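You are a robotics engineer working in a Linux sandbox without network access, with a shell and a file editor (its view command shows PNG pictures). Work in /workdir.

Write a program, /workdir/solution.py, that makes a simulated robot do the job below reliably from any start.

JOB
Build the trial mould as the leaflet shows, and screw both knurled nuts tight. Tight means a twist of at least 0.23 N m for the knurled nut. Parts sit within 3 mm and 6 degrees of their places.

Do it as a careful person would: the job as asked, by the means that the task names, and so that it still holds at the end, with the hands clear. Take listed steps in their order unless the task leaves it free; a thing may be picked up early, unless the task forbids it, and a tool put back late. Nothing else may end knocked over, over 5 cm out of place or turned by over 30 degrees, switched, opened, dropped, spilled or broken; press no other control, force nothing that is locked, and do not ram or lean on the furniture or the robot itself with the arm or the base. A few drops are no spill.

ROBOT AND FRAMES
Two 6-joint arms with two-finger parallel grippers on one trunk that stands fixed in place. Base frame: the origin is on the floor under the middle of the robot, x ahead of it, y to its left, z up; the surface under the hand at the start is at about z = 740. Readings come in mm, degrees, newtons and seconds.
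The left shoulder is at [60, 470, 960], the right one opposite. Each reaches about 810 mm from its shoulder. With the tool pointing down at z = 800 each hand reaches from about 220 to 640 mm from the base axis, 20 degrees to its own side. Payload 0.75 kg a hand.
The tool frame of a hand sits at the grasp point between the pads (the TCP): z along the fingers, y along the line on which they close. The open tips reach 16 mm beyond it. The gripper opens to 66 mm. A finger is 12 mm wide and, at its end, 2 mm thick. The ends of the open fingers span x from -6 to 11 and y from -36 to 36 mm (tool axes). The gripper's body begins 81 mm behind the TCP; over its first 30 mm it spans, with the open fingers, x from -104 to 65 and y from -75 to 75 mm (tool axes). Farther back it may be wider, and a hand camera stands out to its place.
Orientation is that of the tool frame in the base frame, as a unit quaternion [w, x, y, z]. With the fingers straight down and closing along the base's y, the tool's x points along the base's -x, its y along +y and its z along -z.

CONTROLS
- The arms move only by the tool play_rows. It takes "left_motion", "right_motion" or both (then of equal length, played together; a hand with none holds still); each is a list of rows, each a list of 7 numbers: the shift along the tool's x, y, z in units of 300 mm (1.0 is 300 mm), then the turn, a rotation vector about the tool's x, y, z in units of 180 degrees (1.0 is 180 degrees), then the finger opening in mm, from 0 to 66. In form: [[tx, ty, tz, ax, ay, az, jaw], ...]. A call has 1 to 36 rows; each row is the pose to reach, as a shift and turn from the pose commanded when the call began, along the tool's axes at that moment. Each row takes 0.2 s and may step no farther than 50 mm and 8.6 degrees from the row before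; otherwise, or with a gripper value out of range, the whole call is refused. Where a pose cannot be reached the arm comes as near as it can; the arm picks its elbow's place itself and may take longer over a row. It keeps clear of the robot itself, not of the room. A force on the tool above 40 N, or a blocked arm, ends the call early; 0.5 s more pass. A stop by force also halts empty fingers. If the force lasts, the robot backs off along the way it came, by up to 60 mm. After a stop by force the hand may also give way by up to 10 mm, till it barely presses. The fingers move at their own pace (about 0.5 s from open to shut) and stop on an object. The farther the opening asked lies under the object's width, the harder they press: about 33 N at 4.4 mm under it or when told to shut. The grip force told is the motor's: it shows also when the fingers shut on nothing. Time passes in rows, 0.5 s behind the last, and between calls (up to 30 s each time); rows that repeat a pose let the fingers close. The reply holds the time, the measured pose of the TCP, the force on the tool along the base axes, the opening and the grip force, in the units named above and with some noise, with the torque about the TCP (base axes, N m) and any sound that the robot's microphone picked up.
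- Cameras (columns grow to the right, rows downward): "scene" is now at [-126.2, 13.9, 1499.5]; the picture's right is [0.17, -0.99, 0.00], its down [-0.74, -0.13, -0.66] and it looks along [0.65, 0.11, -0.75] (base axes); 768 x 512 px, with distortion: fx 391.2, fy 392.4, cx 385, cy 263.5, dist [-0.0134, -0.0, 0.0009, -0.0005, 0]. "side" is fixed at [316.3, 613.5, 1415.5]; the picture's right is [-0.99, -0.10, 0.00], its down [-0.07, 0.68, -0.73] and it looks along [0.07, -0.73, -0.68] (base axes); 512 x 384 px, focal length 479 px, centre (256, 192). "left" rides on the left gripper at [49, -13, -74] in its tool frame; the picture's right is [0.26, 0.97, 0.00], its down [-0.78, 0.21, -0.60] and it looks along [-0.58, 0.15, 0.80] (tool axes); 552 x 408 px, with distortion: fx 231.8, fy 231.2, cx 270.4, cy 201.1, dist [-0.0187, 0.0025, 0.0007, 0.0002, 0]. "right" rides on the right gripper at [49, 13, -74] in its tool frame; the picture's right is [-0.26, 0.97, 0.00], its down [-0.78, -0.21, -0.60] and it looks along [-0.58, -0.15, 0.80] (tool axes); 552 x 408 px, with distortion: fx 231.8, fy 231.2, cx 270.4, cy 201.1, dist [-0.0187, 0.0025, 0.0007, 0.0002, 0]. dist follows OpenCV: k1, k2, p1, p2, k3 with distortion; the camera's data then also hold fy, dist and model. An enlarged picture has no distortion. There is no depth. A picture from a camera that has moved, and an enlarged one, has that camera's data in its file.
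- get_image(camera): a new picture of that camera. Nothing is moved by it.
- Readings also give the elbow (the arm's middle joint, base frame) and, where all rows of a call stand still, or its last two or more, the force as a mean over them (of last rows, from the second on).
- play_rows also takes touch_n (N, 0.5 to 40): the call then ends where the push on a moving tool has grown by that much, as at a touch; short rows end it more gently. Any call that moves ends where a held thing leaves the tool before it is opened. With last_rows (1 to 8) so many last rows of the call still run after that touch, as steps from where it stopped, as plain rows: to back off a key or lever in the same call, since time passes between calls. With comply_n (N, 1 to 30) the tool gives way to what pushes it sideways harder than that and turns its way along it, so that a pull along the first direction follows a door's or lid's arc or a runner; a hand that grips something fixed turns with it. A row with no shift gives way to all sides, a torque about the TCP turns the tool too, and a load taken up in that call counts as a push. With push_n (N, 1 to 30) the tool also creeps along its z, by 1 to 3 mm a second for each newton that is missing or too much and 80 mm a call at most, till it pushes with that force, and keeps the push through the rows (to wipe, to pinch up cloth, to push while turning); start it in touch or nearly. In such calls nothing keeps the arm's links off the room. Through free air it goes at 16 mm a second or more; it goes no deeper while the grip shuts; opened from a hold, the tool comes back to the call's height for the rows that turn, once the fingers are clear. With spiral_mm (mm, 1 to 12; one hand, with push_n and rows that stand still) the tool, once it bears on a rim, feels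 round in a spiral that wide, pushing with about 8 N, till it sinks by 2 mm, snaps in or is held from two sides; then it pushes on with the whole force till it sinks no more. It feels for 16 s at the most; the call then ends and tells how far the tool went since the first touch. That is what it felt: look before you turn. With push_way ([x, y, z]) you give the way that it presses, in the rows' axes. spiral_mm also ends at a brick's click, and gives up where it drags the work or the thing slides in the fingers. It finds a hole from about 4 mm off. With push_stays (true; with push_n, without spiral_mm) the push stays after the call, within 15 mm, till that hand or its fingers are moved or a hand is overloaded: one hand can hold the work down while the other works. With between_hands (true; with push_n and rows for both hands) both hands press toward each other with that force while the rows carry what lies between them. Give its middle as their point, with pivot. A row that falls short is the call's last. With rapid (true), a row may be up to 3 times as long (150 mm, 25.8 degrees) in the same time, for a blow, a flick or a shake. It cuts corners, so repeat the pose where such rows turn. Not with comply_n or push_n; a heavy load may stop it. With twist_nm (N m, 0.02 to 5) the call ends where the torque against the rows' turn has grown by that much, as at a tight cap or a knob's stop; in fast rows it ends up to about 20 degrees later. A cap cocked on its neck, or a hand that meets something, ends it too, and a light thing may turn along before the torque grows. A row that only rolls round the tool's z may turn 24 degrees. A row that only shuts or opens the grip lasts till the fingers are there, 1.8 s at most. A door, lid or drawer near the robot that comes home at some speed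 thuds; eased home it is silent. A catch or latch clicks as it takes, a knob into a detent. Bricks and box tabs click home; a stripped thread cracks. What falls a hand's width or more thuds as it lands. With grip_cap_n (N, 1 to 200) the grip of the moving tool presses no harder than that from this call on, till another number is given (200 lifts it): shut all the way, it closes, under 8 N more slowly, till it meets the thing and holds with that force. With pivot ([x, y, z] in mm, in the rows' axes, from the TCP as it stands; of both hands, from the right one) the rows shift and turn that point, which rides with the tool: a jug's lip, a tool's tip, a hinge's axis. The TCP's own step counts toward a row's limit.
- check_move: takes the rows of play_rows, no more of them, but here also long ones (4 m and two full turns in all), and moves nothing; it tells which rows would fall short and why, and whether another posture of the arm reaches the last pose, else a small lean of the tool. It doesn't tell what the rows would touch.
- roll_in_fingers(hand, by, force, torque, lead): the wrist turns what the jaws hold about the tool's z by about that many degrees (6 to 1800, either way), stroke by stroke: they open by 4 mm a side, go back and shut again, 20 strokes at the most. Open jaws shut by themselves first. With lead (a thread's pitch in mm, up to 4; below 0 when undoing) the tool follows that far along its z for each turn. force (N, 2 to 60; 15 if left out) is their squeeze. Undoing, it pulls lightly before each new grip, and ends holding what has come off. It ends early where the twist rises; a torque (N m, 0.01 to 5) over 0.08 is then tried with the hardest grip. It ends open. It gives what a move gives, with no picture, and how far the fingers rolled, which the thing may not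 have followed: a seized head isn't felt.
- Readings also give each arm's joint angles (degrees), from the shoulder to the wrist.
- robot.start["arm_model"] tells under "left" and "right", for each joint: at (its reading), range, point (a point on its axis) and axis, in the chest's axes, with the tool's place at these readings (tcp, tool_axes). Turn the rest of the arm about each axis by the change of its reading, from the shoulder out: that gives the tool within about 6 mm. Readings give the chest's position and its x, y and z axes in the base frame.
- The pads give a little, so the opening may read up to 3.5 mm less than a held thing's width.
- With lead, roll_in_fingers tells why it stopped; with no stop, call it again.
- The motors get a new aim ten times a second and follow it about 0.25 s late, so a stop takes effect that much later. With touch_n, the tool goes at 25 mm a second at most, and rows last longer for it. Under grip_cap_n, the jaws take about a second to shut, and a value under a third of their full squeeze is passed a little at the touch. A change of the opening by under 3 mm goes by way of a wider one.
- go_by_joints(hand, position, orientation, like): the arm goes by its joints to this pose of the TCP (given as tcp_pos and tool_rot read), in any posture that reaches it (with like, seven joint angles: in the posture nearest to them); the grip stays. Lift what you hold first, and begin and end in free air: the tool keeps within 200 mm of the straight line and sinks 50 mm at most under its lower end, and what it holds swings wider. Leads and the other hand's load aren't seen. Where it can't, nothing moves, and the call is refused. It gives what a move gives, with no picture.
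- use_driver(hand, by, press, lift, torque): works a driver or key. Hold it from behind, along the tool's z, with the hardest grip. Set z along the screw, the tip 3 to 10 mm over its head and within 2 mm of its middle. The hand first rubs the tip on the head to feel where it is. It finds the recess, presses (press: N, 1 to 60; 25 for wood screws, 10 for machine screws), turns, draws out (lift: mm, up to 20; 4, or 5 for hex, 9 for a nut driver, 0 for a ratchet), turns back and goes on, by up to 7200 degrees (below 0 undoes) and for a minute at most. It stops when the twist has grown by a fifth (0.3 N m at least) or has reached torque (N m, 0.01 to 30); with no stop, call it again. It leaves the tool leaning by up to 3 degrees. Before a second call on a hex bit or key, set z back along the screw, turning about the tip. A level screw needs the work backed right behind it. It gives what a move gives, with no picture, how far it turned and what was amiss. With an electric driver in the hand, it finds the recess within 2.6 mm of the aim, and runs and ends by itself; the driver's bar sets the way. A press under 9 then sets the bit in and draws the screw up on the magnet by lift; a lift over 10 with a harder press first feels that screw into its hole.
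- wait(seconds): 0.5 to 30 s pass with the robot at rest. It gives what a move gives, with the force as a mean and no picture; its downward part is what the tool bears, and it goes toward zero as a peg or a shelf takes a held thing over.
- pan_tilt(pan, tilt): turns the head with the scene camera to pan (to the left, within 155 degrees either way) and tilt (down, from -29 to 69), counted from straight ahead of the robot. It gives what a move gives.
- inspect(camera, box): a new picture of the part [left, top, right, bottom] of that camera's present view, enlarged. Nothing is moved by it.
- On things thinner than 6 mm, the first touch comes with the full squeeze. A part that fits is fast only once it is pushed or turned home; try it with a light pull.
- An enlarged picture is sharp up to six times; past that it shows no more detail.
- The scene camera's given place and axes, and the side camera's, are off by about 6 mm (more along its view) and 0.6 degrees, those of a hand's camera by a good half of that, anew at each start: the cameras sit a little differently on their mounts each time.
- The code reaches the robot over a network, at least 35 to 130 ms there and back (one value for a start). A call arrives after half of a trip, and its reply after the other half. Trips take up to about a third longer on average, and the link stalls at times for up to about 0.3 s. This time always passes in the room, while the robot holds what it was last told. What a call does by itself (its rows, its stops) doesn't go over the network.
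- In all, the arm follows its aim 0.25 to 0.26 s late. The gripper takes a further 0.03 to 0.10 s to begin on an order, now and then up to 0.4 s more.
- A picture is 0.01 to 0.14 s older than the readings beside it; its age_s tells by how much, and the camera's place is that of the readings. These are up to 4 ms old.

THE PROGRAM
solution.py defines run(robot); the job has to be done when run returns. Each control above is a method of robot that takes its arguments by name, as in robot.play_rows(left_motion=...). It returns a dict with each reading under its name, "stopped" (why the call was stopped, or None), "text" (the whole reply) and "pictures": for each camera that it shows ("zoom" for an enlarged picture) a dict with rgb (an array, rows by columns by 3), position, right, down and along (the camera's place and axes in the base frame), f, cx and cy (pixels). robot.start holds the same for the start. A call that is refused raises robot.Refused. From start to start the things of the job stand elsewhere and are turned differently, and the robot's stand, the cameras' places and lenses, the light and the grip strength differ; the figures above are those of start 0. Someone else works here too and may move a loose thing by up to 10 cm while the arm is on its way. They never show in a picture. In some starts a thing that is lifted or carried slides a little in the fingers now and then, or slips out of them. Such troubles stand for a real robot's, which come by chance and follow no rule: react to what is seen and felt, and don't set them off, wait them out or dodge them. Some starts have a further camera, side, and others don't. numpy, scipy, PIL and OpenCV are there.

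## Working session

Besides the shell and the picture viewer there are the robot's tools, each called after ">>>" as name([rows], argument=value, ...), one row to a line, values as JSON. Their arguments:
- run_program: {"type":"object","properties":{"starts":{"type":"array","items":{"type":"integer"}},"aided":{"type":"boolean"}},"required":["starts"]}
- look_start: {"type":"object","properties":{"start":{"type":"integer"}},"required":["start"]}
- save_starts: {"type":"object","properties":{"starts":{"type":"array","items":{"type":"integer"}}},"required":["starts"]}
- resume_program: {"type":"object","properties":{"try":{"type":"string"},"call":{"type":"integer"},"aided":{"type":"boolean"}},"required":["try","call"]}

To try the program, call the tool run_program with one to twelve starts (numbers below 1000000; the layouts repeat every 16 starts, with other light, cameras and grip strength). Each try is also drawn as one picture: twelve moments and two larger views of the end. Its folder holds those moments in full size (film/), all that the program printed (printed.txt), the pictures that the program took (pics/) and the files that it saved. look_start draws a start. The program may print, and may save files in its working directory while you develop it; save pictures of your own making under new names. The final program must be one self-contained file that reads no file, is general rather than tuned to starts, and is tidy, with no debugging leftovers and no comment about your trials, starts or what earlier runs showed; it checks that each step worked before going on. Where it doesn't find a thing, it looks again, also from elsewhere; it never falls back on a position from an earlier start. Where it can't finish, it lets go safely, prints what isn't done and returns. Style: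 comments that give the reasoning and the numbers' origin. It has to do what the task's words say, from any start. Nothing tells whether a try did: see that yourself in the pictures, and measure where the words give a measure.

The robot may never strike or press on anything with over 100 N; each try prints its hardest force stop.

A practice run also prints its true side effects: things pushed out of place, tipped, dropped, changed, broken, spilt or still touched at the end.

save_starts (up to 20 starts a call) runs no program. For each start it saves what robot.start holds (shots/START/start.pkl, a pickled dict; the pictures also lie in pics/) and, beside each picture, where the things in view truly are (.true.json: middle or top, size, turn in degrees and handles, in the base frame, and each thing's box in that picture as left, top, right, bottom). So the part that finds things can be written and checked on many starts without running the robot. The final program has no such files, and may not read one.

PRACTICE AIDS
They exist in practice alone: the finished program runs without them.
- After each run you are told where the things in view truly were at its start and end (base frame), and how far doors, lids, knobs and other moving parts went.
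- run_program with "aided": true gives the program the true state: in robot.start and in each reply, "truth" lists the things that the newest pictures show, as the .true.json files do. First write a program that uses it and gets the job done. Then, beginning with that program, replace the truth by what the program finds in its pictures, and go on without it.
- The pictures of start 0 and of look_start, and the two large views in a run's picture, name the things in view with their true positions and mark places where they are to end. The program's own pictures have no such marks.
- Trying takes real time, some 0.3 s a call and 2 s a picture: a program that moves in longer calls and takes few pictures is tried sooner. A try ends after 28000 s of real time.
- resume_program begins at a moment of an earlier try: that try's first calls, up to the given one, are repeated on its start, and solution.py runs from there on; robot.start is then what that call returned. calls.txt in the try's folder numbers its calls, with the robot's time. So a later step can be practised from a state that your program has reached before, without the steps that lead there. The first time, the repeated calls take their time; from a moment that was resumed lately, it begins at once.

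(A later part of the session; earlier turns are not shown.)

```bash
cd /workdir; cat src/60_plan.py src/65_eyes.py
```

```text
# --------------------------------------------------------------------------
# Planning grips, places on the table, and the base's way into reach
# --------------------------------------------------------------------------

# How a part may be held: the line of closing as a turn from its y axis (None
# for any), its width there, and the fingertips' height over its underside. The
# first of each kind keeps the fingers clear of the mould when the part is home.
Grip = collections.namedtuple("Grip", "across width height")
GRIPS = {
    "ejector": [Grip(0, 50, 3), Grip(90, 47, 45)],
    "spring": [Grip(None, 14.2, 10)],
    "riser": [Grip(0, 56, 19), Grip(90, 26, 19)],
    "core": [Grip(0, 56, 3)],
    "insert": [Grip(0, 30, 13), Grip(90, 26, 10)],
    "cavity": [Grip(0, 56, 3)],
    "bush": [Grip(None, 24, 17.5)],
    "sprue": [Grip(None, 24, 18.5)],
    "ring": [Grip(None, 50, 2)],
    "nut": [Grip(None, 27.6, 8)],
}
PLAY = 10                   # mm that the fingers open wider than the part
TILTS = (0, 12, -12, 24, -24, 35, -35, 44, -44)     # beyond these the palm meets the table
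UPRIGHT_REACH = 548         # from the shoulder, with the tool upright over the pillars

# A way to do something, with the loose parts that have to go first. Costs are
# counted so that setting a small part aside is 2.
Hold = collections.namedtuple("Hold", "tool grip in_way cost")
Shift = collections.namedtuple("Shift", "arm hold pose in_way cost")
Tow = collections.namedtuple("Tow", "arm hitch poses in_way cost")


def bother(parts):
    """The cost of setting parts aside; there is little room for large ones."""
    return sum(max(2, part.shape.radius / 14) for part in parts)


def marks(parts, mm):
    """A map with one bit for each part, set within mm of it."""
    return sum((footprint([part], mm).astype(np.int32) << k for k, part in enumerate(parts)),
               np.zeros(MAP_SIZE, np.int32))


def marked(parts, bits):
    return [part for k, part in enumerate(parts) if bits >> k & 1]


def strain(arm, T):
    """The cost of a nearly straight arm, a tilted tool and a rolled wrist."""
    return (max(0, stretch(arm.shoulder, T) - 545) / 25 + ((180 - lean_of(T)) / 30) ** 1.5
            + (inverse(arm.shoulder, T)[5] / 200) ** 2)


class Planner:
    """Finds ways to grip and move one part. Pinned parts have to stay, and
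    the bodies given as mould stand in for the mould as it is now."""

    def __init__(self, bench, part, pinned=(), mould=None):
        self.bench, self.part = bench, part
        self.movable = [p for p in bench.loose if p is not part and p not in pinned]
        self.staying = [p for p in bench.parts if p is not part and p not in self.movable]
        if mould is not None:
            self.staying = [p for p in self.staying if p not in bench.mould] + mould
        self.relief = Relief(bench.foreign, self.staying)

    def hindrance(self, arm, T, points):
        """What it costs to have the gripper at T, and the loose parts in its way.
        From 5 mm of clearance on, the arm's scatter matters little."""
        if not (arm.reaches(T) and arm.reaches(raised(T, 40))):
            return np.inf, []
        points = apply(T, points)
        cost = {8: 0, 5: 0.3, 3: 1.2, 1.5: 3, 0: np.inf}[self.relief.clearance(points)]
        low = points[points[:, 2] < TABLE + 70]
        gaps = {p: p.distance(low) for p in self.movable if norm(p.middle - T[:3, 3]) < 250}
        cost += sum(max(0, 8 - mm) / 6 for mm in gaps.values())
        return cost + strain(arm, T), [p for p, mm in gaps.items() if mm < 3.5]

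    def hold(self, arm, grips, tilt=0, pose=None):
        """The best way for an arm to grip the part at this tilt, or None."""
        best, pose = Hold(None, None, [], np.inf), self.part.pose if pose is None else pose
        for grip in grips:
            points = gripper_skin(grip.width + PLAY)
            turns = range(0, 360, 10) if grip.across is None else (grip.across, grip.across + 180)
            for yaw in turns:
                T = tool_at(pose[:3, 3] + (0, 0, grip.height), yaw_of(pose) + yaw, tilt)
                cost, in_way = self.hindrance(arm, T, points)
                cost += bother(in_way) + 0.4 * grips.index(grip)
                if cost < best.cost:
                    best = Hold(T, grip, in_way, cost)
        return best if best.grip else None

    def places(self, keep_out, wish):
        """Places on the table as rows of cost, x, y, yaw and the marks of the
        parts in the way. Room around counts, and so does the wish for x and y."""
        shape, period = self.part.shape, KINDS[self.part.kind].period
        allowed = self.bench.free & ~footprint(self.staying) & ~keep_out
        least, room = room_in(allowed), room_in(allowed & ~footprint(self.movable))
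        others = marks(self.movable, 9)
        xy = np.argwhere(least[::10, ::10] > shape.high[:2].min() + 6) * 10 + MAP_CORNER
        under = shape.points[::24] * (1, 1, 0)
        found = []
        for yaw in np.arange(0, max(period, 1), 15):
            at = cells(xy[:, None] + (np.vstack([under, under / 3]) @ turn(2, yaw).T)[:, :2])
            met = np.bitwise_or.reduce(others[at], 1)
            cost = ((28 - np.minimum(room[at].min(1), 28)) / 10 + wish(xy)
                    + norm(xy - self.part.place[:2]) / 400
                    + sum(bother([p]) * (met >> k & 1) for k, p in enumerate(self.movable)))
            found.append(np.c_[cost, xy, np.full(len(xy), yaw), met][least[at].min(1) > 6])
        return np.vstack(found)

    def shift(self, arms, keep_out, far_cost, tilts=TILTS):
        """The best way to set the part down elsewhere, or None. It keeps its tilt
        to the fingers, so the hold has to suit both places. The first arm is to
        take it up later; a place beyond that one's reach costs far_cost."""
        def beyond(xy):
            first, second = (arm.distance(xy) > UPRIGHT_REACH + 10 for arm in arms)
            return first * (far_cost + 2 * second)

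        @functools.lru_cache(None)
        def next_grip(x, y, yaw):
            near = [arm for arm in arms if arm.distance((x, y)) <= UPRIGHT_REACH + 10]
            if not near:
                return 0
            hold = later.hold(near[0], GRIPS[self.part.kind][:1], 0, upright(x, y, TABLE, yaw))
            return min(hold.cost, 20) / 2 if hold and hold.cost < 2.5 + bother(hold.in_way) else 15

        later = Planner(self.bench, self.part, mould=[self.bench.finished])
        best = Shift(None, None, None, [], np.inf)
        period = KINDS[self.part.kind].period
        turns = np.arange(0, 360, period or 30)
        places = self.places(keep_out, beyond)
        costs, x, y, yaw, met = np.repeat(places, len(turns), 0).T
        yaw = yaw + np.tile(turns, len(places))
        for tilt, arm in itertools.product(tilts, arms):
            hold = self.hold(arm, GRIPS[self.part.kind], tilt)
            if hold is None:
                continue
            tool, points = inv(self.part.pose) @ hold.tool, gripper_skin(hold.grip.width + PLAY)
            wrist = apply(tool, (0, 0, -HAND))
            reach = np.hypot(arm.distance(riding(np.c_[x, y, np.radians(yaw)], [wrist])[:, 0]),
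                             TABLE + wrist[2] - arm.shoulder[2])
            bound = costs + hold.cost + np.maximum(0, reach - 545) / 25
            for i in [i for i in np.argsort(bound) if reach[i] < arm.STRETCH][:200]:
                if bound[i] + (abs(tilt) / 30) ** 1.5 > best.cost - 0.1:
                    break
                pose = upright(x[i], y[i], TABLE, yaw[i])
                cost, near = self.hindrance(arm, pose @ tool, points)
                in_way = hold.in_way + marked(self.movable, int(met[i]))
                near = [p for p in near if p not in in_way]
                cost += costs[i] + hold.cost + bother(near)
                if cost < best.cost:
                    cost += next_grip(x[i], y[i], yaw[i] % period if period else 0)
                if cost < best.cost:
                    best = Shift(arm, hold, pose, in_way + near, cost)
        return best if best.arm else None

    def tow(self, arm, points, reach):
        """The cheapest way, of two straight stretches, to pull a plate by the near
        one of its pillars or holes till these points of it are within reach."""
        part, step, steps, margin = self.part, 8, np.arange(40), 12
        hitch = min((s * PILLAR for s in BOTH),
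                    key=lambda x: arm.distance(apply(part.pose, (x, 0, 0))))
        first, length, second = np.array(list(itertools.product(
            range(-90, 91, 15), range(0, 20, 3), range(-135, 136, 15)))).T[..., None]
        heading = np.radians(yaw_of(part.pose) + 180 * (hitch < 0)
                             + np.where(steps < length, first, second))
        states = trailer(part, hitch, step * np.dstack([np.cos(heading), np.sin(heading)]))
        there = arm.distance(riding(states, points)).max(-1) <= reach
        last = there.argmax(1)
        # Pushed rather than pulled, a plate would swing round unforeseeably.
        pushed = np.cos(heading - states[..., 2]) * np.sign(hitch) < -0.1
        pushed &= steps <= last[:, None]
        # Where the plate stands now there is room, however close its neighbours are.
        elsewhere = ~footprint([part], 5)
        staying = [p for p in self.staying if not {p, part} <= set(self.bench.mould)]
        barred = grown(~self.bench.free | footprint(staying), margin) & elsewhere
        others = marks(self.movable, margin + 3) * elsewhere
        outline = part.shape.points[part.shape.points[:, 2] == 0][::20]
        best = Tow(None, hitch, [], [], np.inf)
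        for i in np.flatnonzero(there.any(1) & ~pushed.any(1)):
            way = states[i, :last[i] + 1]
            at = cells(riding(way, outline))
            in_way = marked(self.movable, np.bitwise_or.reduce(others[at], None))
            cost = (bother(in_way) + len(way) * step / 50
                    + abs(np.degrees(way[-1, 2]) - yaw_of(part.pose)) / 30)
            if cost < best.cost and not barred[at].any():
                best = Tow(arm, hitch, [upright(x, y, TABLE, np.degrees(yaw)) for x, y, yaw in way],
                           in_way, cost)
        return best if best.arm else None


def trailer(part, hitch, moves):
    """Where a plate goes when its point at x = hitch is moved by these steps
    (ways x steps x 2): its x, y and yaw in radians after each. Friction spread
    evenly under it resists a turn as if it acted at 0.53 of the half diagonal."""
    c = 0.53 * norm(part.shape.high[:2])
    at = apply(part.pose, (hitch, 0, 0))[:2] + np.cumsum(moves, 1)
    yaw, yaws = np.full(len(moves), np.radians(yaw_of(part.pose))), []
    for dx, dy in moves.transpose(1, 2, 0):
        yaw = yaw + hitch * (np.cos(yaw) * dy - np.sin(yaw) * dx) / (hitch ** 2 + c ** 2)
        yaws.append(yaw)
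    yaws = np.array(yaws).T
    return np.dstack([at - hitch * np.dstack([np.cos(yaws), np.sin(yaws)]), yaws])


def riding(states, points):
    """Points (x, y) of a plate at each of its states (x, y, yaw)."""
    c, s = np.cos(states[..., 2:]), np.sin(states[..., 2:])
    x, y = np.asarray(points, float)[:, :2].T
    return np.stack([states[..., :1] + c * x - s * y, states[..., 1:2] + s * x + c * y], -1)


# --------------------------------------------------------------------------
# Looking
# --------------------------------------------------------------------------

class Eyes:
    """Keeps the map of the bench and the arms' calibrations up to date."""

    FOUND = 0.4             # true parts have merits of 0.45 to 0.9
    SEEN = 0.35             # and the hands' cameras show over half of their edges

    def __init__(self, robot):
        self.robot, self.bench = robot, Bench()
        self.arms = [Arm(robot, hand) for hand in ("left", "right")]
        self.head = None    # the head's camera, once it looks at the bench

    def enlarged(self, points):
        """The head's picture of the region around these points."""
        uv = self.head.project(points)
        middle, size = (uv.min(0) + uv.max(0)) / 2, np.ptp(uv, axis=0)
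        half = max(size[0] / 3, size[1] / 2) * np.array([1.5, 1])
        box = [int(v) for v in np.r_[middle - half, middle + half]]
        return self.robot.inspect(camera="scene", box=box)["pictures"]["zoom"]

    def overview(self):
        """Two enlargements cover all that the arms reach on the bench."""
        halves = [self.enlarged([(x, s * y, z) for x, z in ((230, 740), (720, 790), (660, 860))
                                 for y in (-45, 470)]) for s in BOTH]
        return Overview(joined(*halves), self.head.pose)

    def first_survey(self):
        self.robot.pan_tilt(pan=0, tilt=50)
        picture = self.robot.get_image(camera="scene")["pictures"]["scene"]
        self.head = Lens(picture, told_pose(picture))
        view, parts = self.overview(), self.bench.parts
        for kind in KINDS:
            for _ in range(KINDS[kind].count):
                merit, part = view.find(kind, parts)
                if merit > self.FOUND:
                    parts.append(part)
        # The parts' sizes and heights show how the camera really stands.
        camera = Free([view], view.eye, np.array([6, 6, 8, 0.5, 0.5, 0.5]))
        for _ in range(2):
            fine_fit([(view, p) for p in parts], [camera] + [p.sliding(15) for p in parts], parts, 1)
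        self.head.pose = view.pose
        self.bench.mould = self.bench.of_kind("base")
        self.bench.chart(view)

    def fit_mount(self, arm, picture):
        """How a hand's camera really sits on it, from the fingers' edges."""
        view = View(picture, arm.mount)
        fingers = [Body(OUTLINES[s], upright(0, s * arm.width / 2, 0)) for s in BOTH]
        camera = Free([view], view.eye, np.array([3.5, 3.5, 3.5, 0.3, 0.3, 0.3]))
        coarse_fit([Trace(view, finger, []) for finger in fingers], camera, 1, 1000)
        fine_fit([(view, finger) for finger in fingers], [camera], [])
        arm.mount, arm.mount_fitted = view.pose, True

    def fit_held(self, arm, view, tool, fingers):
        """Where the held part sits in the fingers. They centre it and square it
        to their pads, but it can slide and turn between them."""
        part = arm.held
        part.pose = tool @ arm.grip
        free = Free([part], apply(tool, (PAD_X, 0, TIP - 4)),
                    np.array([1.5, 0.3, 1.5, 0.5, 2.5, 0.5]), tool[:3, :3])
        coarse_fit([Trace(view, part, fingers)], free, 1, 1000)
        fine_fit([(view, part)], [free], fingers, 0.8)
        arm.grip = inv(tool) @ part.pose

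    def look(self, arm):
        """Finds the hand's true pose, and the parts', from a picture of its
        camera. Returns how well each part in view agrees with the picture."""
        picture = self.robot.get_image(camera=arm.hand)["pictures"][arm.hand]
        if not arm.mount_fitted:
            self.fit_mount(arm, picture)
        offset, spread = arm.calibration.offset(arm.read)
        tool = nudged(arm.read, offset, arm.read[:3, 3])
        view = View(picture, tool @ arm.mount)
        riding = gripper(tool, arm.width)[:2]
        if arm.held:
            self.fit_held(arm, view, tool, riding)
            riding.append(arm.held)
        parts = [p for p in self.bench.parts if p is not arm.held]
        everything, mould = parts + riding, self.bench.mould
        traces = {p: t for p in parts for t in [Trace(view, p, everything)] if len(t) >= 12}

        hand = Free([view] + riding, tool[:3, 3], spread)
        groups = [[p] for p in traces if p not in mould] + [mould] * any(p in traces for p in mould)
        coarse_fit([traces[p] for group in groups if group[0].doubt < 2.5
                    for p in group if p in traces], hand, 1, 1500)
        slides, shown = [], {}
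        for group in groups:
            slide = group[0].sliding()
            slide.members = group
            if group[0].doubt >= 1.5:
                coarse_fit([traces[p] for p in group if p in traces], slide, 1, 1000)
            slides.append(slide)
        # Fitted parts have a little play on their pins.
        plays = [p.sliding() for p in mould[1:] if p in traces]
        left = fine_fit([(view, p) for p in traces], [hand] + slides + plays, everything)
        for k, slide in enumerate(slides + plays, 1):
            part = slide.members[0]
            share = np.sqrt(np.diag(left)[6 * k:6 * k + 2].max())
            part.doubt = max(0.4, part.doubt * share)
        for part in traces:
            shown[part] = agreement([view], [part], everything)
        arm.calibration.add(arm.read, view.pose @ inv(arm.mount),
                            hand.basis @ left[:6, :6] @ hand.basis.T)
        arm.view, arm.in_view = view, everything
        return shown
```

```bash
cd /workdir; cat src/70_hands.py src/80_job.py dev/tail.py dev/mk.py dev/replay.py
```

```text
# --------------------------------------------------------------------------
# Handling the parts
# --------------------------------------------------------------------------

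# The leaflet's steps. A part's seat is given on the part that locates it; the
# stages are the heights, over the seat, at which it has to find pins or holes.
Step = collections.namedtuple("Step", "kind on seat stages")
STEPS = (
    [Step("ejector", "base", (0, 0, 13), (31,))]
    + [Step("spring", "base", (0, s * GUIDE_PIN, 23), (21,)) for s in BOTH]
    + [Step("riser", "base", (s * PILLAR, 0, 13), (97, 8)) for s in BOTH]
    + [Step("core", "base", (0, 0, 45), (65, 27))]
    + [Step("insert", "core", (s * EJECTOR_PIN, 0, 6), (21, 12)) for s in BOTH]
    + [Step("cavity", "base", (0, 0, 63), (47, 8))]
    + [Step("bush", "base", (s * PILLAR, 0, 67), (43, 16)) for s in BOTH]
    + [Step("sprue", "cavity", (0, 0, 4), (16,))]
    + [Step("ring", "sprue", (0, 0, 16), (14,))]
    + [Step("nut", "base", (s * PILLAR, 0, 93), (17,)) for s in BOTH])


class Hands(Eyes):
    """Picks parts up, sets them down, pulls plates and fits parts."""

    def begin(self):
        for arm in self.arms:
            arm.follow(np.linspace(arm.q, inverse(arm.shoulder, arm.parking), 8)[1:])
            arm.resync()
        self.first_survey()

    def travel(self, arm, goal):
        """Up, across by the joints, and down, as low as clears all by 12 mm."""
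        for other in self.arms:
            if other is not arm and norm(other.read[:3, 3] - other.parking[:3, 3]) > 60:
                self.travel(other, other.parking)
        relief, points, start = self.bench.relief([arm.held]), arm.skin()[::2], arm.tool
        for level in range(int(TABLE) + 30, 1100, 15):
            a, b = (raised(T, max(0, level - T[2, 3])) for T in (start, goal))
            ends = [inverse(arm.shoulder, T) for T in (a, b)]
            n = int(max(norm(gap(a, b)[:3]) / 12, np.abs(ends[1] - ends[0]).max() / 6)) + 2
            if all(relief.depth(apply(forward(arm.shoulder, q), points), 12) <= -8
                   for q in np.linspace(*ends, n)):
                break
        path = arm.line(start, a, 25)
        if not arm.in_step:
            arm.follow(path)
            arm.resync()
            path = []
        across = np.linspace(arm.joints(a), arm.joints(b), n // 3 + 2)[1:]
        arm.follow(path + list(across) + arm.line(b, goal, 20))

    def hover_over(self, arm, part, T):
        """Goes to where the camera sees a part well, over the pose T, and looks."""
        if not arm.calibration.samples:
            # Before its first look a hand may be 15 mm and 6 degrees off.
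            self.travel(arm, tool_at(np.array([400, 130 * arm.side, TABLE + 160]), 180 - 45 * arm.side, 0))
            self.look(arm)
        relief = self.bench.relief()
        self.travel(arm, raised(T, max(25, relief.depth(apply(T, arm.skin()), 8) + 5,
                                       part.shape.high[2] + 12 - (T[2, 3] - TIP - TABLE))))
        share, _ = self.look(arm).get(part, (0, 0))
        if share < self.SEEN:
            raise Trouble(f"the {part.name} isn't where it was")

    def grip(self, arm, part, T, width):
        """Looks at a part, comes down on it at the pose T and shuts the fingers."""
        in_part = inv(part.pose) @ T
        arm.jaw = min(66.0, width + PLAY)
        self.hover_over(arm, part, T)
        T = part.pose @ in_part
        above = raised(T, np.clip(TABLE + part.shape.high[2] + TIP + 4 - T[2, 3], 8, 25))
        arm.settle(above, 1.5)
        arm.descend(T, 4)
        if abs(arm.tool[2, 3] - T[2, 3]) > 1.2:
            arm.descend(T, 4)
        if arm.tool[2, 3] - T[2, 3] > 3:
            raise Trouble(f"the fingers didn't get down beside the {part.name}")
        tool = arm.tool
        # Far enough under its width for the full squeeze, and to tell an empty grip.
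        arm.set_jaw(width - 12)
        if not -4.5 < arm.width - width < 2:
            raise Trouble(f"the fingers shut to {arm.width:.0f} mm on the {part.name}")
        return tool

    def pick(self, arm, part, hold):
        planned = inv(hold.tool) @ part.pose
        tool = self.grip(arm, part, hold.tool, hold.grip.width)
        arm.held, arm.grip = part, planned
        arm.grip[[0, 2], 3] = (inv(tool) @ part.pose)[[0, 2], 3]
        arm.take_load(WEIGHTS[part.kind])
        arm.move(raised(arm.tool, 25), 6, learn=0.8)

    def let_go(self, arm, opening):
        arm.set_jaw(opening)
        arm.held = None

    def carry(self, part, shift):
        """Takes a part to another place on the table."""
        arm = shift.arm
        self.pick(arm, part, shift.hold)
        self.travel(arm, raised(shift.pose, 14) @ inv(arm.grip))
        arm.descend(raised(shift.pose, 4) @ inv(arm.grip), 4)
        arm.take_load(0)
        arm.descend(raised(shift.pose, -1.5) @ inv(arm.grip), 2.5, learn=0)
        pose = arm.tool @ arm.grip
        self.let_go(arm, shift.hold.grip.width + PLAY)
        yaw = yaw_of(pose) if KINDS[part.kind].period else 0
        part.pose, part.doubt = upright(pose[0, 3], pose[1, 3], TABLE, yaw), 2.0
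        arm.move(raised(arm.tool, part.shape.high[2] - shift.hold.grip.height + 12), 8, learn=0)

    def tow(self, part, tow):
        """Pulls the base along by a pillar, which the fingers hold low down."""
        arm, relief = tow.arm, self.bench.relief([part])
        own = Relief(self.bench.foreign * 0, [part])
        hitch, best = apply(part.pose, (tow.hitch, 0, 0)), (np.inf, None)
        for height, tilt, yaw in itertools.product((26, 40, 55), TILTS, range(0, 360, 10)):
            T = tool_at(hitch + (0, 0, height), yaw, tilt)
            poses = [pose @ inv(part.pose) @ T for pose in [part.pose] + tow.poses[::-3]]
            cost = strain(arm, T) + height / 25
            if cost < best[0] and all(map(arm.reaches, poses + [raised(T, 90)])):
                points = gripper_skin(30)
                beside = points[norm(apply(T, points)[:, :2] - hitch[:2]) > 0]
                if (own.depth(apply(T, beside), 3) <= 0
                        and all(relief.depth(apply(P, points), 8) <= 0 for P in poses)):
                    best = cost, T
        if best[1] is None:
            raise Trouble(f"there is no way to take hold of the {part.name}")
        in_part = inv(part.pose) @ best[1]
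        arm.jaw = 30.0
        self.hover_over(arm, part, best[1])
        T = part.pose @ in_part
        arm.settle(raised(T, 20), 1.5)
        arm.descend(T, 6)
        arm.set_jaw(0)
        free_sag = arm.sag.copy()
        for pose in tow.poses[1::2] + tow.poses[-1:] * 2:
            arm.move(pose @ in_part, 5, learn=0.8)
        arm.sag = free_sag
        arm.follow([arm.q] * 2, 0)
        end = arm.tool @ inv(in_part)
        arm.set_jaw(30)
        self.bench.move(part, upright(end[0, 3], end[1, 3], TABLE, yaw_of(end)), 10)
        arm.move(raised(arm.tool, 100), 12, learn=0)
        self.look(arm)

    def fit(self, arm, step):
        part, bench = arm.held, self.bench
        base, holder = bench.mould[0], bench.of_kind(step.on)[0]

        def tool_for(height):
            """The tool's pose that has the part so high over its seat."""
            place = apply(holder.pose, step.seat) + (0, 0, height)
            yaw = yaw_of(holder.pose if KINDS[step.on].period else base.pose)
            R = turn(2, yaw + flip) @ squared.T
            return frame(R, place) @ inv(arm.grip)

        # A round part is held with the fingers across the mould, like the others.
        squared = np.eye(3)
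        if not KINDS[part.kind].period:
            arm.grip = arm.grip @ upright(0, 0, 0, yaw_of(inv(arm.grip) @ frame(DOWN)))
        choices = []
        for flip in (0, 180):
            choices.append((abs(inverse(arm.shoulder, tool_for(0))[5]), flip))
        flip = min(choices)[1]
        top = base.place[2] + 110 - apply(holder.pose, step.seat)[2]
        self.travel(arm, tool_for(top + 14))
        self.look(arm)
        arm.settle(tool_for(max(step.stages[0], top - 30) + 5), 1.0)
        self.look(arm)
        arm.settle(tool_for(step.stages[0] + 4), 0.7)
        self.look(arm)
        arm.descend(tool_for(step.stages[0] - 9), 2.5, learn=0)
        height = (arm.tool @ arm.grip)[2, 3] - apply(holder.pose, step.seat)[2]
        if height > step.stages[0] - 5 and part.kind != "nut":
            raise Trouble(f"the {part.name} stopped {height:.1f} mm over its seat")
        if part.kind == "nut":
            arm.take(self.robot.roll_in_fingers(hand=arm.hand, by=1800, force=15, torque=0.3, lead=1.25))
            arm.lose_step()
            arm.jaw = arm.width
            arm.held = None
            height = 0
        else:
            opening = min(66, arm.width + 8)
            lowest = max(0, bench.relief([part]).depth(apply(tool_for(0), gripper_skin(opening)), 1.5) + 1)
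            arm.descend(tool_for(lowest + 3), 5, learn=0)
            arm.take_load(0)
            arm.descend(tool_for(lowest - 2), 2.5, learn=0)
            height = (arm.tool @ arm.grip)[2, 3] - apply(holder.pose, step.seat)[2]
            if height > lowest + 2.5:
                raise Trouble(f"the {part.name} stopped {height:.1f} mm over its seat")
            self.let_go(arm, opening)
        part.pose, part.doubt = tool_for(0) @ arm.grip, 0.5
        bench.mould.append(part)
        base.doubt = 1.0
        arm.move(raised(arm.tool, 35), 8, learn=0)
        self.look(arm)


# --------------------------------------------------------------------------
# The job
# --------------------------------------------------------------------------

class Job(Hands):
    """Decides what goes where, and in which order.

    The base stands where neither arm can hold its tool upright, which fitting
    and screwing need. So one arm, the builder, first pulls the base towards
    itself, and parts beyond its reach are brought to it as they are needed.
    """

    builder = reach = None      # the arm, and how near to it the far pillar is to come

    def set_aside(self, part, keep_out, far_cost=1.5, pinned=()):
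        """Sets a part down outside keep_out, or else moves one thing that
        hinders that. far_cost is for a place beyond the builder's reach."""
        keep_out = keep_out | footprint(self.bench.mould, 10)
        planner = Planner(self.bench, part, pinned)
        arms = sorted(self.arms, key=lambda arm: arm is not self.builder)
        shift = (planner.shift(arms, keep_out, far_cost)
                 or planner.shift(arms, keep_out, far_cost, range(-44, 45, 2)))
        if shift is None and part.kind in ("core", "cavity"):
            # Too far to be gripped: pulled till a tilt of 24 degrees will do.
            arm = min(self.arms, key=lambda arm: arm.distance(part.place))
            tow = planner.tow(arm, [(0, 0)], min(UPRIGHT_REACH + 35, arm.distance(part.place) - 20))
            if tow:
                return self.tow_or_make_way(part, tow, pinned)
        if shift is None or shift.in_way and len(pinned) > 3:
            raise Trouble(f"there is no way to move the {part.name}")
        if shift.in_way:
            keep_out = keep_out | footprint([part, Body(part.shape, shift.pose)], 16)
            return self.set_aside(shift.in_way[0], keep_out, pinned=(*pinned, part))
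        return self.carry(part, shift)

    def tow_or_make_way(self, part, tow, pinned=()):
        if not tow.in_way:
            return self.tow(part, tow)
        way = footprint([Body(part.shape, pose) for pose in [part.pose] + tow.poses], 12)
        return self.set_aside(max(tow.in_way, key=lambda p: p.shape.radius), way,
                              pinned=(*pinned, part))

    def can_grip(self, part, mould):
        planner = Planner(self.bench, part, mould=mould)
        holds = (planner.hold(arm, GRIPS[part.kind], tilt) for tilt in TILTS for arm in self.arms)
        return any(hold and hold.cost < 4 + bother(hold.in_way) for hold in holds)

    def base_tow(self, arm, reach):
        """A way to pull the base, with the parts that the mould would then shut
        in counted as in the way. Those that can't be had at all cost much."""
        tow = Planner(self.bench, self.bench.mould[0]).tow(arm, PILLARS, reach)
        if tow is None:
            return None
        finished = Body(FINISHED, tow.poses[-1])
        shut_in = [p for p in self.bench.loose
                   if norm(p.place - finished.place) < 220 and p not in tow.in_way
                   and not self.can_grip(p, [finished]) and self.can_grip(p, [])]
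        early = [p for p in shut_in if self.can_grip(p, self.bench.mould)]
        beyond = sum(arm.distance(p.place) > UPRIGHT_REACH for p in self.bench.loose)
        return tow._replace(in_way=tow.in_way + early, cost=tow.cost + beyond + bother(early)
                            + 30 * (len(shut_in) - len(early)))

    def base_in_reach(self):
        """Whether the builder reaches both pillars; if not, takes a step to that end."""
        base = self.bench.mould[0]
        if self.builder and self.builder.distance(apply(base.pose, PILLARS)).max() < self.reach + 14:
            self.bench.finished = Body(FINISHED, base.pose)
            return True
        ways = [(self.builder, self.reach)] if self.builder else itertools.product(
            self.arms, UPRIGHT_REACH - np.array([6, 30, 55]))
        tows = [(tow, reach) for arm, reach in ways for tow in [self.base_tow(arm, reach)] if tow]
        if not tows:
            raise Trouble("there is no way to pull the base within reach")
        tow, self.reach = min(tows, key=lambda pair: pair[0].cost)
        self.builder, self.bench.finished = tow.arm, Body(FINISHED, tow.poses[-1])
        self.tow_or_make_way(base, tow)
        return False

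    def fitting_hold(self, part):
        """The builder's hold for fitting a part; if it has none, takes a step to that end."""
        hold = Planner(self.bench, part).hold(self.builder, GRIPS[part.kind][:1])
        if hold is None or hold.cost - bother(hold.in_way) > 2.9:
            self.set_aside(part, footprint([]), far_cost=12)
        elif hold.in_way:
            self.set_aside(hold.in_way[0], footprint([part], 20), pinned=(part,))
        else:
            return hold
        return None

    def advance(self):
        """Makes one move towards the leaflet's next step."""
        if not self.base_in_reach():
            return
        arm, step = self.builder, STEPS[len(self.bench.mould) - 1]
        part = min((p for p in self.bench.loose if p.kind == step.kind),
                   key=lambda p: arm.distance(p.place))
        hold = self.fitting_hold(part)
        if hold:
            self.pick(arm, part, hold)
            self.fit(arm, step)

    def build(self):
        self.begin()
        for _ in range(80):
            if len(self.bench.mould) > len(STEPS):
                break
            self.advance()


def run(robot):
    Job(robot).build()
# ---- development instrumentation (not part of the final program)
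import pickle, time, traceback, sys
np.set_printoptions(precision=1, suppress=True, linewidth=220)
D6 = np.array([1, 1, 1, 57.3, 57.3, 57.3])
LOGF = open('log.txt', 'w'); REC = []; COUNT = collections.Counter()
def log(*a):
    print('%4d' % (len(REC) + OFFSET), *a, file=LOGF, flush=True)
def _draw(view, bodies, others, k=2):
    im = (255 * (view.rgb[:, :, ::-1] / 255.) ** 0.8).astype(np.uint8)
    im = cv2.resize(im, None, fx=k, fy=k, interpolation=cv2.INTER_CUBIC)
    for b in bodies:
        t = Trace(view, b, others)
        if len(t):
            for (u, v), s in zip((t.pixels()[1] + 0.5) * k - 0.5, t.agreement()):
                cv2.circle(im, (int(round(u)), int(round(v))), 1 if k > 1 else 0, (0, 255, 0) if s > 0.5 else (255, 0, 255), -1)
    return im
class Spy:
    def __init__(self, robot):
        self.robot, self.start, self.Refused = robot, robot.start, robot.Refused
    def __getattr__(self, name):
        def call(**k):
            try:
                r = getattr(self.robot, name)(**k)
            except self.Refused as e:
                log('REFUSED', name, e); REC.append((name, k, str(e))); raise
            REC.append((name, k, r)); COUNT[name] += 1
            if name == 'roll_in_fingers' or r.get('stopped') or 'sound' in r['text'].lower():
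                log(name, {a: b for a, b in k.items() if 'motion' not in a}, 'STOP', r.get('stopped'), '|', ' / '.join(l for l in r['text'].split('\n') if not l.startswith(('left_', 'right_', 'chest', 'head', 'time')))[:500])
            return r
        return call
def wrapm(cls, name):
    def deco(f):
        old = getattr(cls, name)
        setattr(cls, name, lambda self, *a, **k: f(old, self, *a, **k))
    return deco
@wrapm(Eyes, 'look')
def _(old, self, arm, *a, **k):
    before = arm.tool; grip = arm.grip if arm.held else None; t0 = time.process_time()
    shown = old(self, arm, *a, **k)
    log('  look', arm.hand[0], 'innov', gap(before, arm.tool) * D6, 'grip', gap(grip, arm.grip) * D6 if arm.held else '',
        ' '.join('%s%.2f/%d' % (p.kind[:4], *s) for p, s in shown.items()), 'held %.2f/%d' % agreement([arm.view], [arm.held], arm.in_view) if arm.held else '', '%.1fs' % (time.process_time() - t0))
    cv2.imwrite('v%04d.jpg' % (len(REC) + OFFSET), _draw(arm.view, [b for b in arm.in_view if isinstance(b, Part)], arm.in_view))
    return shown
@wrapm(Arm, 'follow')
def _(old, self, path, *a, **k):
    sag = self.sag.copy()
    try:
        return old(self, path, *a, **k)
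    finally:
        with np.printoptions(precision=2):
            log('    follow', self.hand[0], len(path), 'to', self.read[:3, 3].round(), 'miss', (gap(forward(self.shoulder, path[-1]), self.read) * D6).round(1), 'sag', sag, 'F', np.array(self.reply[self.hand + '_ft_force']), 'w', self.width)
@wrapm(Arm, 'set_jaw')
def _(old, self, w):
    b = self.read; old(self, w); log('    jaw', w, '->', self.width, self.reply[self.hand + '_gripper_force'], 'moved', gap(b, self.read) * D6)
for _n in ('pick', 'carry', 'tow', 'fit'):
    @wrapm(Hands, _n)
    def _(old, self, *a, _n=_n, **k):
        log(_n.upper(), *[x.kind if isinstance(x, (Part, Step)) else x.hand if isinstance(x, Arm) else
                          'tilt %d at %s' % (round(180 - lean_of(x.tool)), x.tool[:3, 3]) if isinstance(x, Hold) else
                          'to %s' % x.pose[:2, 3] if isinstance(x, Shift) else '%d steps to %s %d' % (len(x.poses), x.poses[-1][:2, 3], yaw_of(x.poses[-1])) if isinstance(x, Tow) else x for x in a])
        return old(self, *a, **k)
import io, base64, zlib
def _save(job, f):
    names = {id(v): k for k, v in globals().items() if isinstance(v, (type, Shape)) and getattr(v, '__module__', '') == Job.__module__}
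    names.update({id(v): 'SHAPES["%s"]' % k for k, v in SHAPES.items()})
    class P(pickle.Pickler):
        def persistent_id(self, o):
            return 'SPY[0]' if isinstance(o, Spy) else 'None' if isinstance(o, (View, Trace)) else names.get(id(o))
    b = io.BytesIO(); P(b).dump(job); open(f, 'wb').write(zlib.compress(b.getvalue(), 1))
def _load(data):
    class U(pickle.Unpickler):
        def persistent_load(self, k): return eval(k)
    return U(io.BytesIO(zlib.decompress(data))).load()
SPY = [None]; STATE = None; OFFSET = 0
@wrapm(Job, 'advance')
def _(old, self):
    _save(self, 's%04d.z' % (len(REC) + OFFSET)); return old(self)
_run = run
def run(robot):
    SPY[0] = Spy(robot)
    try:
        if STATE:
            job = _load(base64.b64decode(STATE)); job.begin = lambda: job.__dict__.pop('begin'); job.build()
        else:
            _run(SPY[0])
    except Exception:
        log(traceback.format_exc()); print(traceback.format_exc()[-200:])
    print(sum(COUNT.values()), 'calls', COUNT['get_image'] + COUNT['inspect'], 'pics cpu %.0f' % time.process_time())
    pickle.dump((robot.start, REC, STATE, OFFSET), open('rec.pkl', 'wb'))
# mk.py [run state]  -> builds solution.py with instrumentation, optionally resuming from a saved state
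import sys,glob,base64,ast
s=''.join(open(f).read() for f in sorted(glob.glob('/workdir/src/*.py')))+'\n\n'+open('/workdir/dev/tail.py').read()
if len(sys.argv)>2:
    n=int(sys.argv[2]); s+='\nSTATE=%r; OFFSET=%d\n'%(base64.b64encode(open('/workdir/runs/%s/s%04d.z'%(sys.argv[1],n),'rb').read()),n)
ast.parse(s); open('/workdir/solution.py','w').write(s)
# replay.py run [state]: runs the present sources on a run's recorded replies, in /tmp/rp
import sys,os,pickle,glob,base64
def setup(run,state=None,out='/tmp/rp'):
    os.makedirs(out,exist_ok=True); os.chdir(out)
    for f in glob.glob('v*.jpg'): os.remove(f)
    g={'__name__':'sol'}
    for f in sorted(glob.glob('/workdir/src/*.py'))+['/workdir/dev/tail.py']: exec(compile(open(f).read(),f,'exec'),g)
    start,rec,*more=pickle.load(open('/workdir/runs/%s/rec.pkl'%run,'rb')); st,off=more or (None,0)
    if state is not None: rec=rec[state-off:]; off=state; st=base64.b64encode(open('/workdir/runs/%s/s%04d.z'%(run,state),'rb').read())
    g['STATE'],g['OFFSET']=st,off
    class R:
        class Refused(Exception): pass
        def __getattr__(s,name):
            def call(**k):
                if not rec or rec[0][0]!=name: raise RuntimeError('replay ends: wanted %s, have %s'%(name,rec[0][0] if rec else None))
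                r=rec.pop(0)[2]
                if isinstance(r,str): raise s.Refused(r)
                return r
            return call
    r=R(); r.start=start; return g,r
def job(run,state):
    g,r=setup(run,state); g['SPY'][0]=g['Spy'](r); return g,g['_load'](base64.b64decode(g['STATE']))
if __name__=='__main__':
    g,r=setup(sys.argv[1],int(sys.argv[2]) if len(sys.argv)>2 else None); g['run'](r)
```

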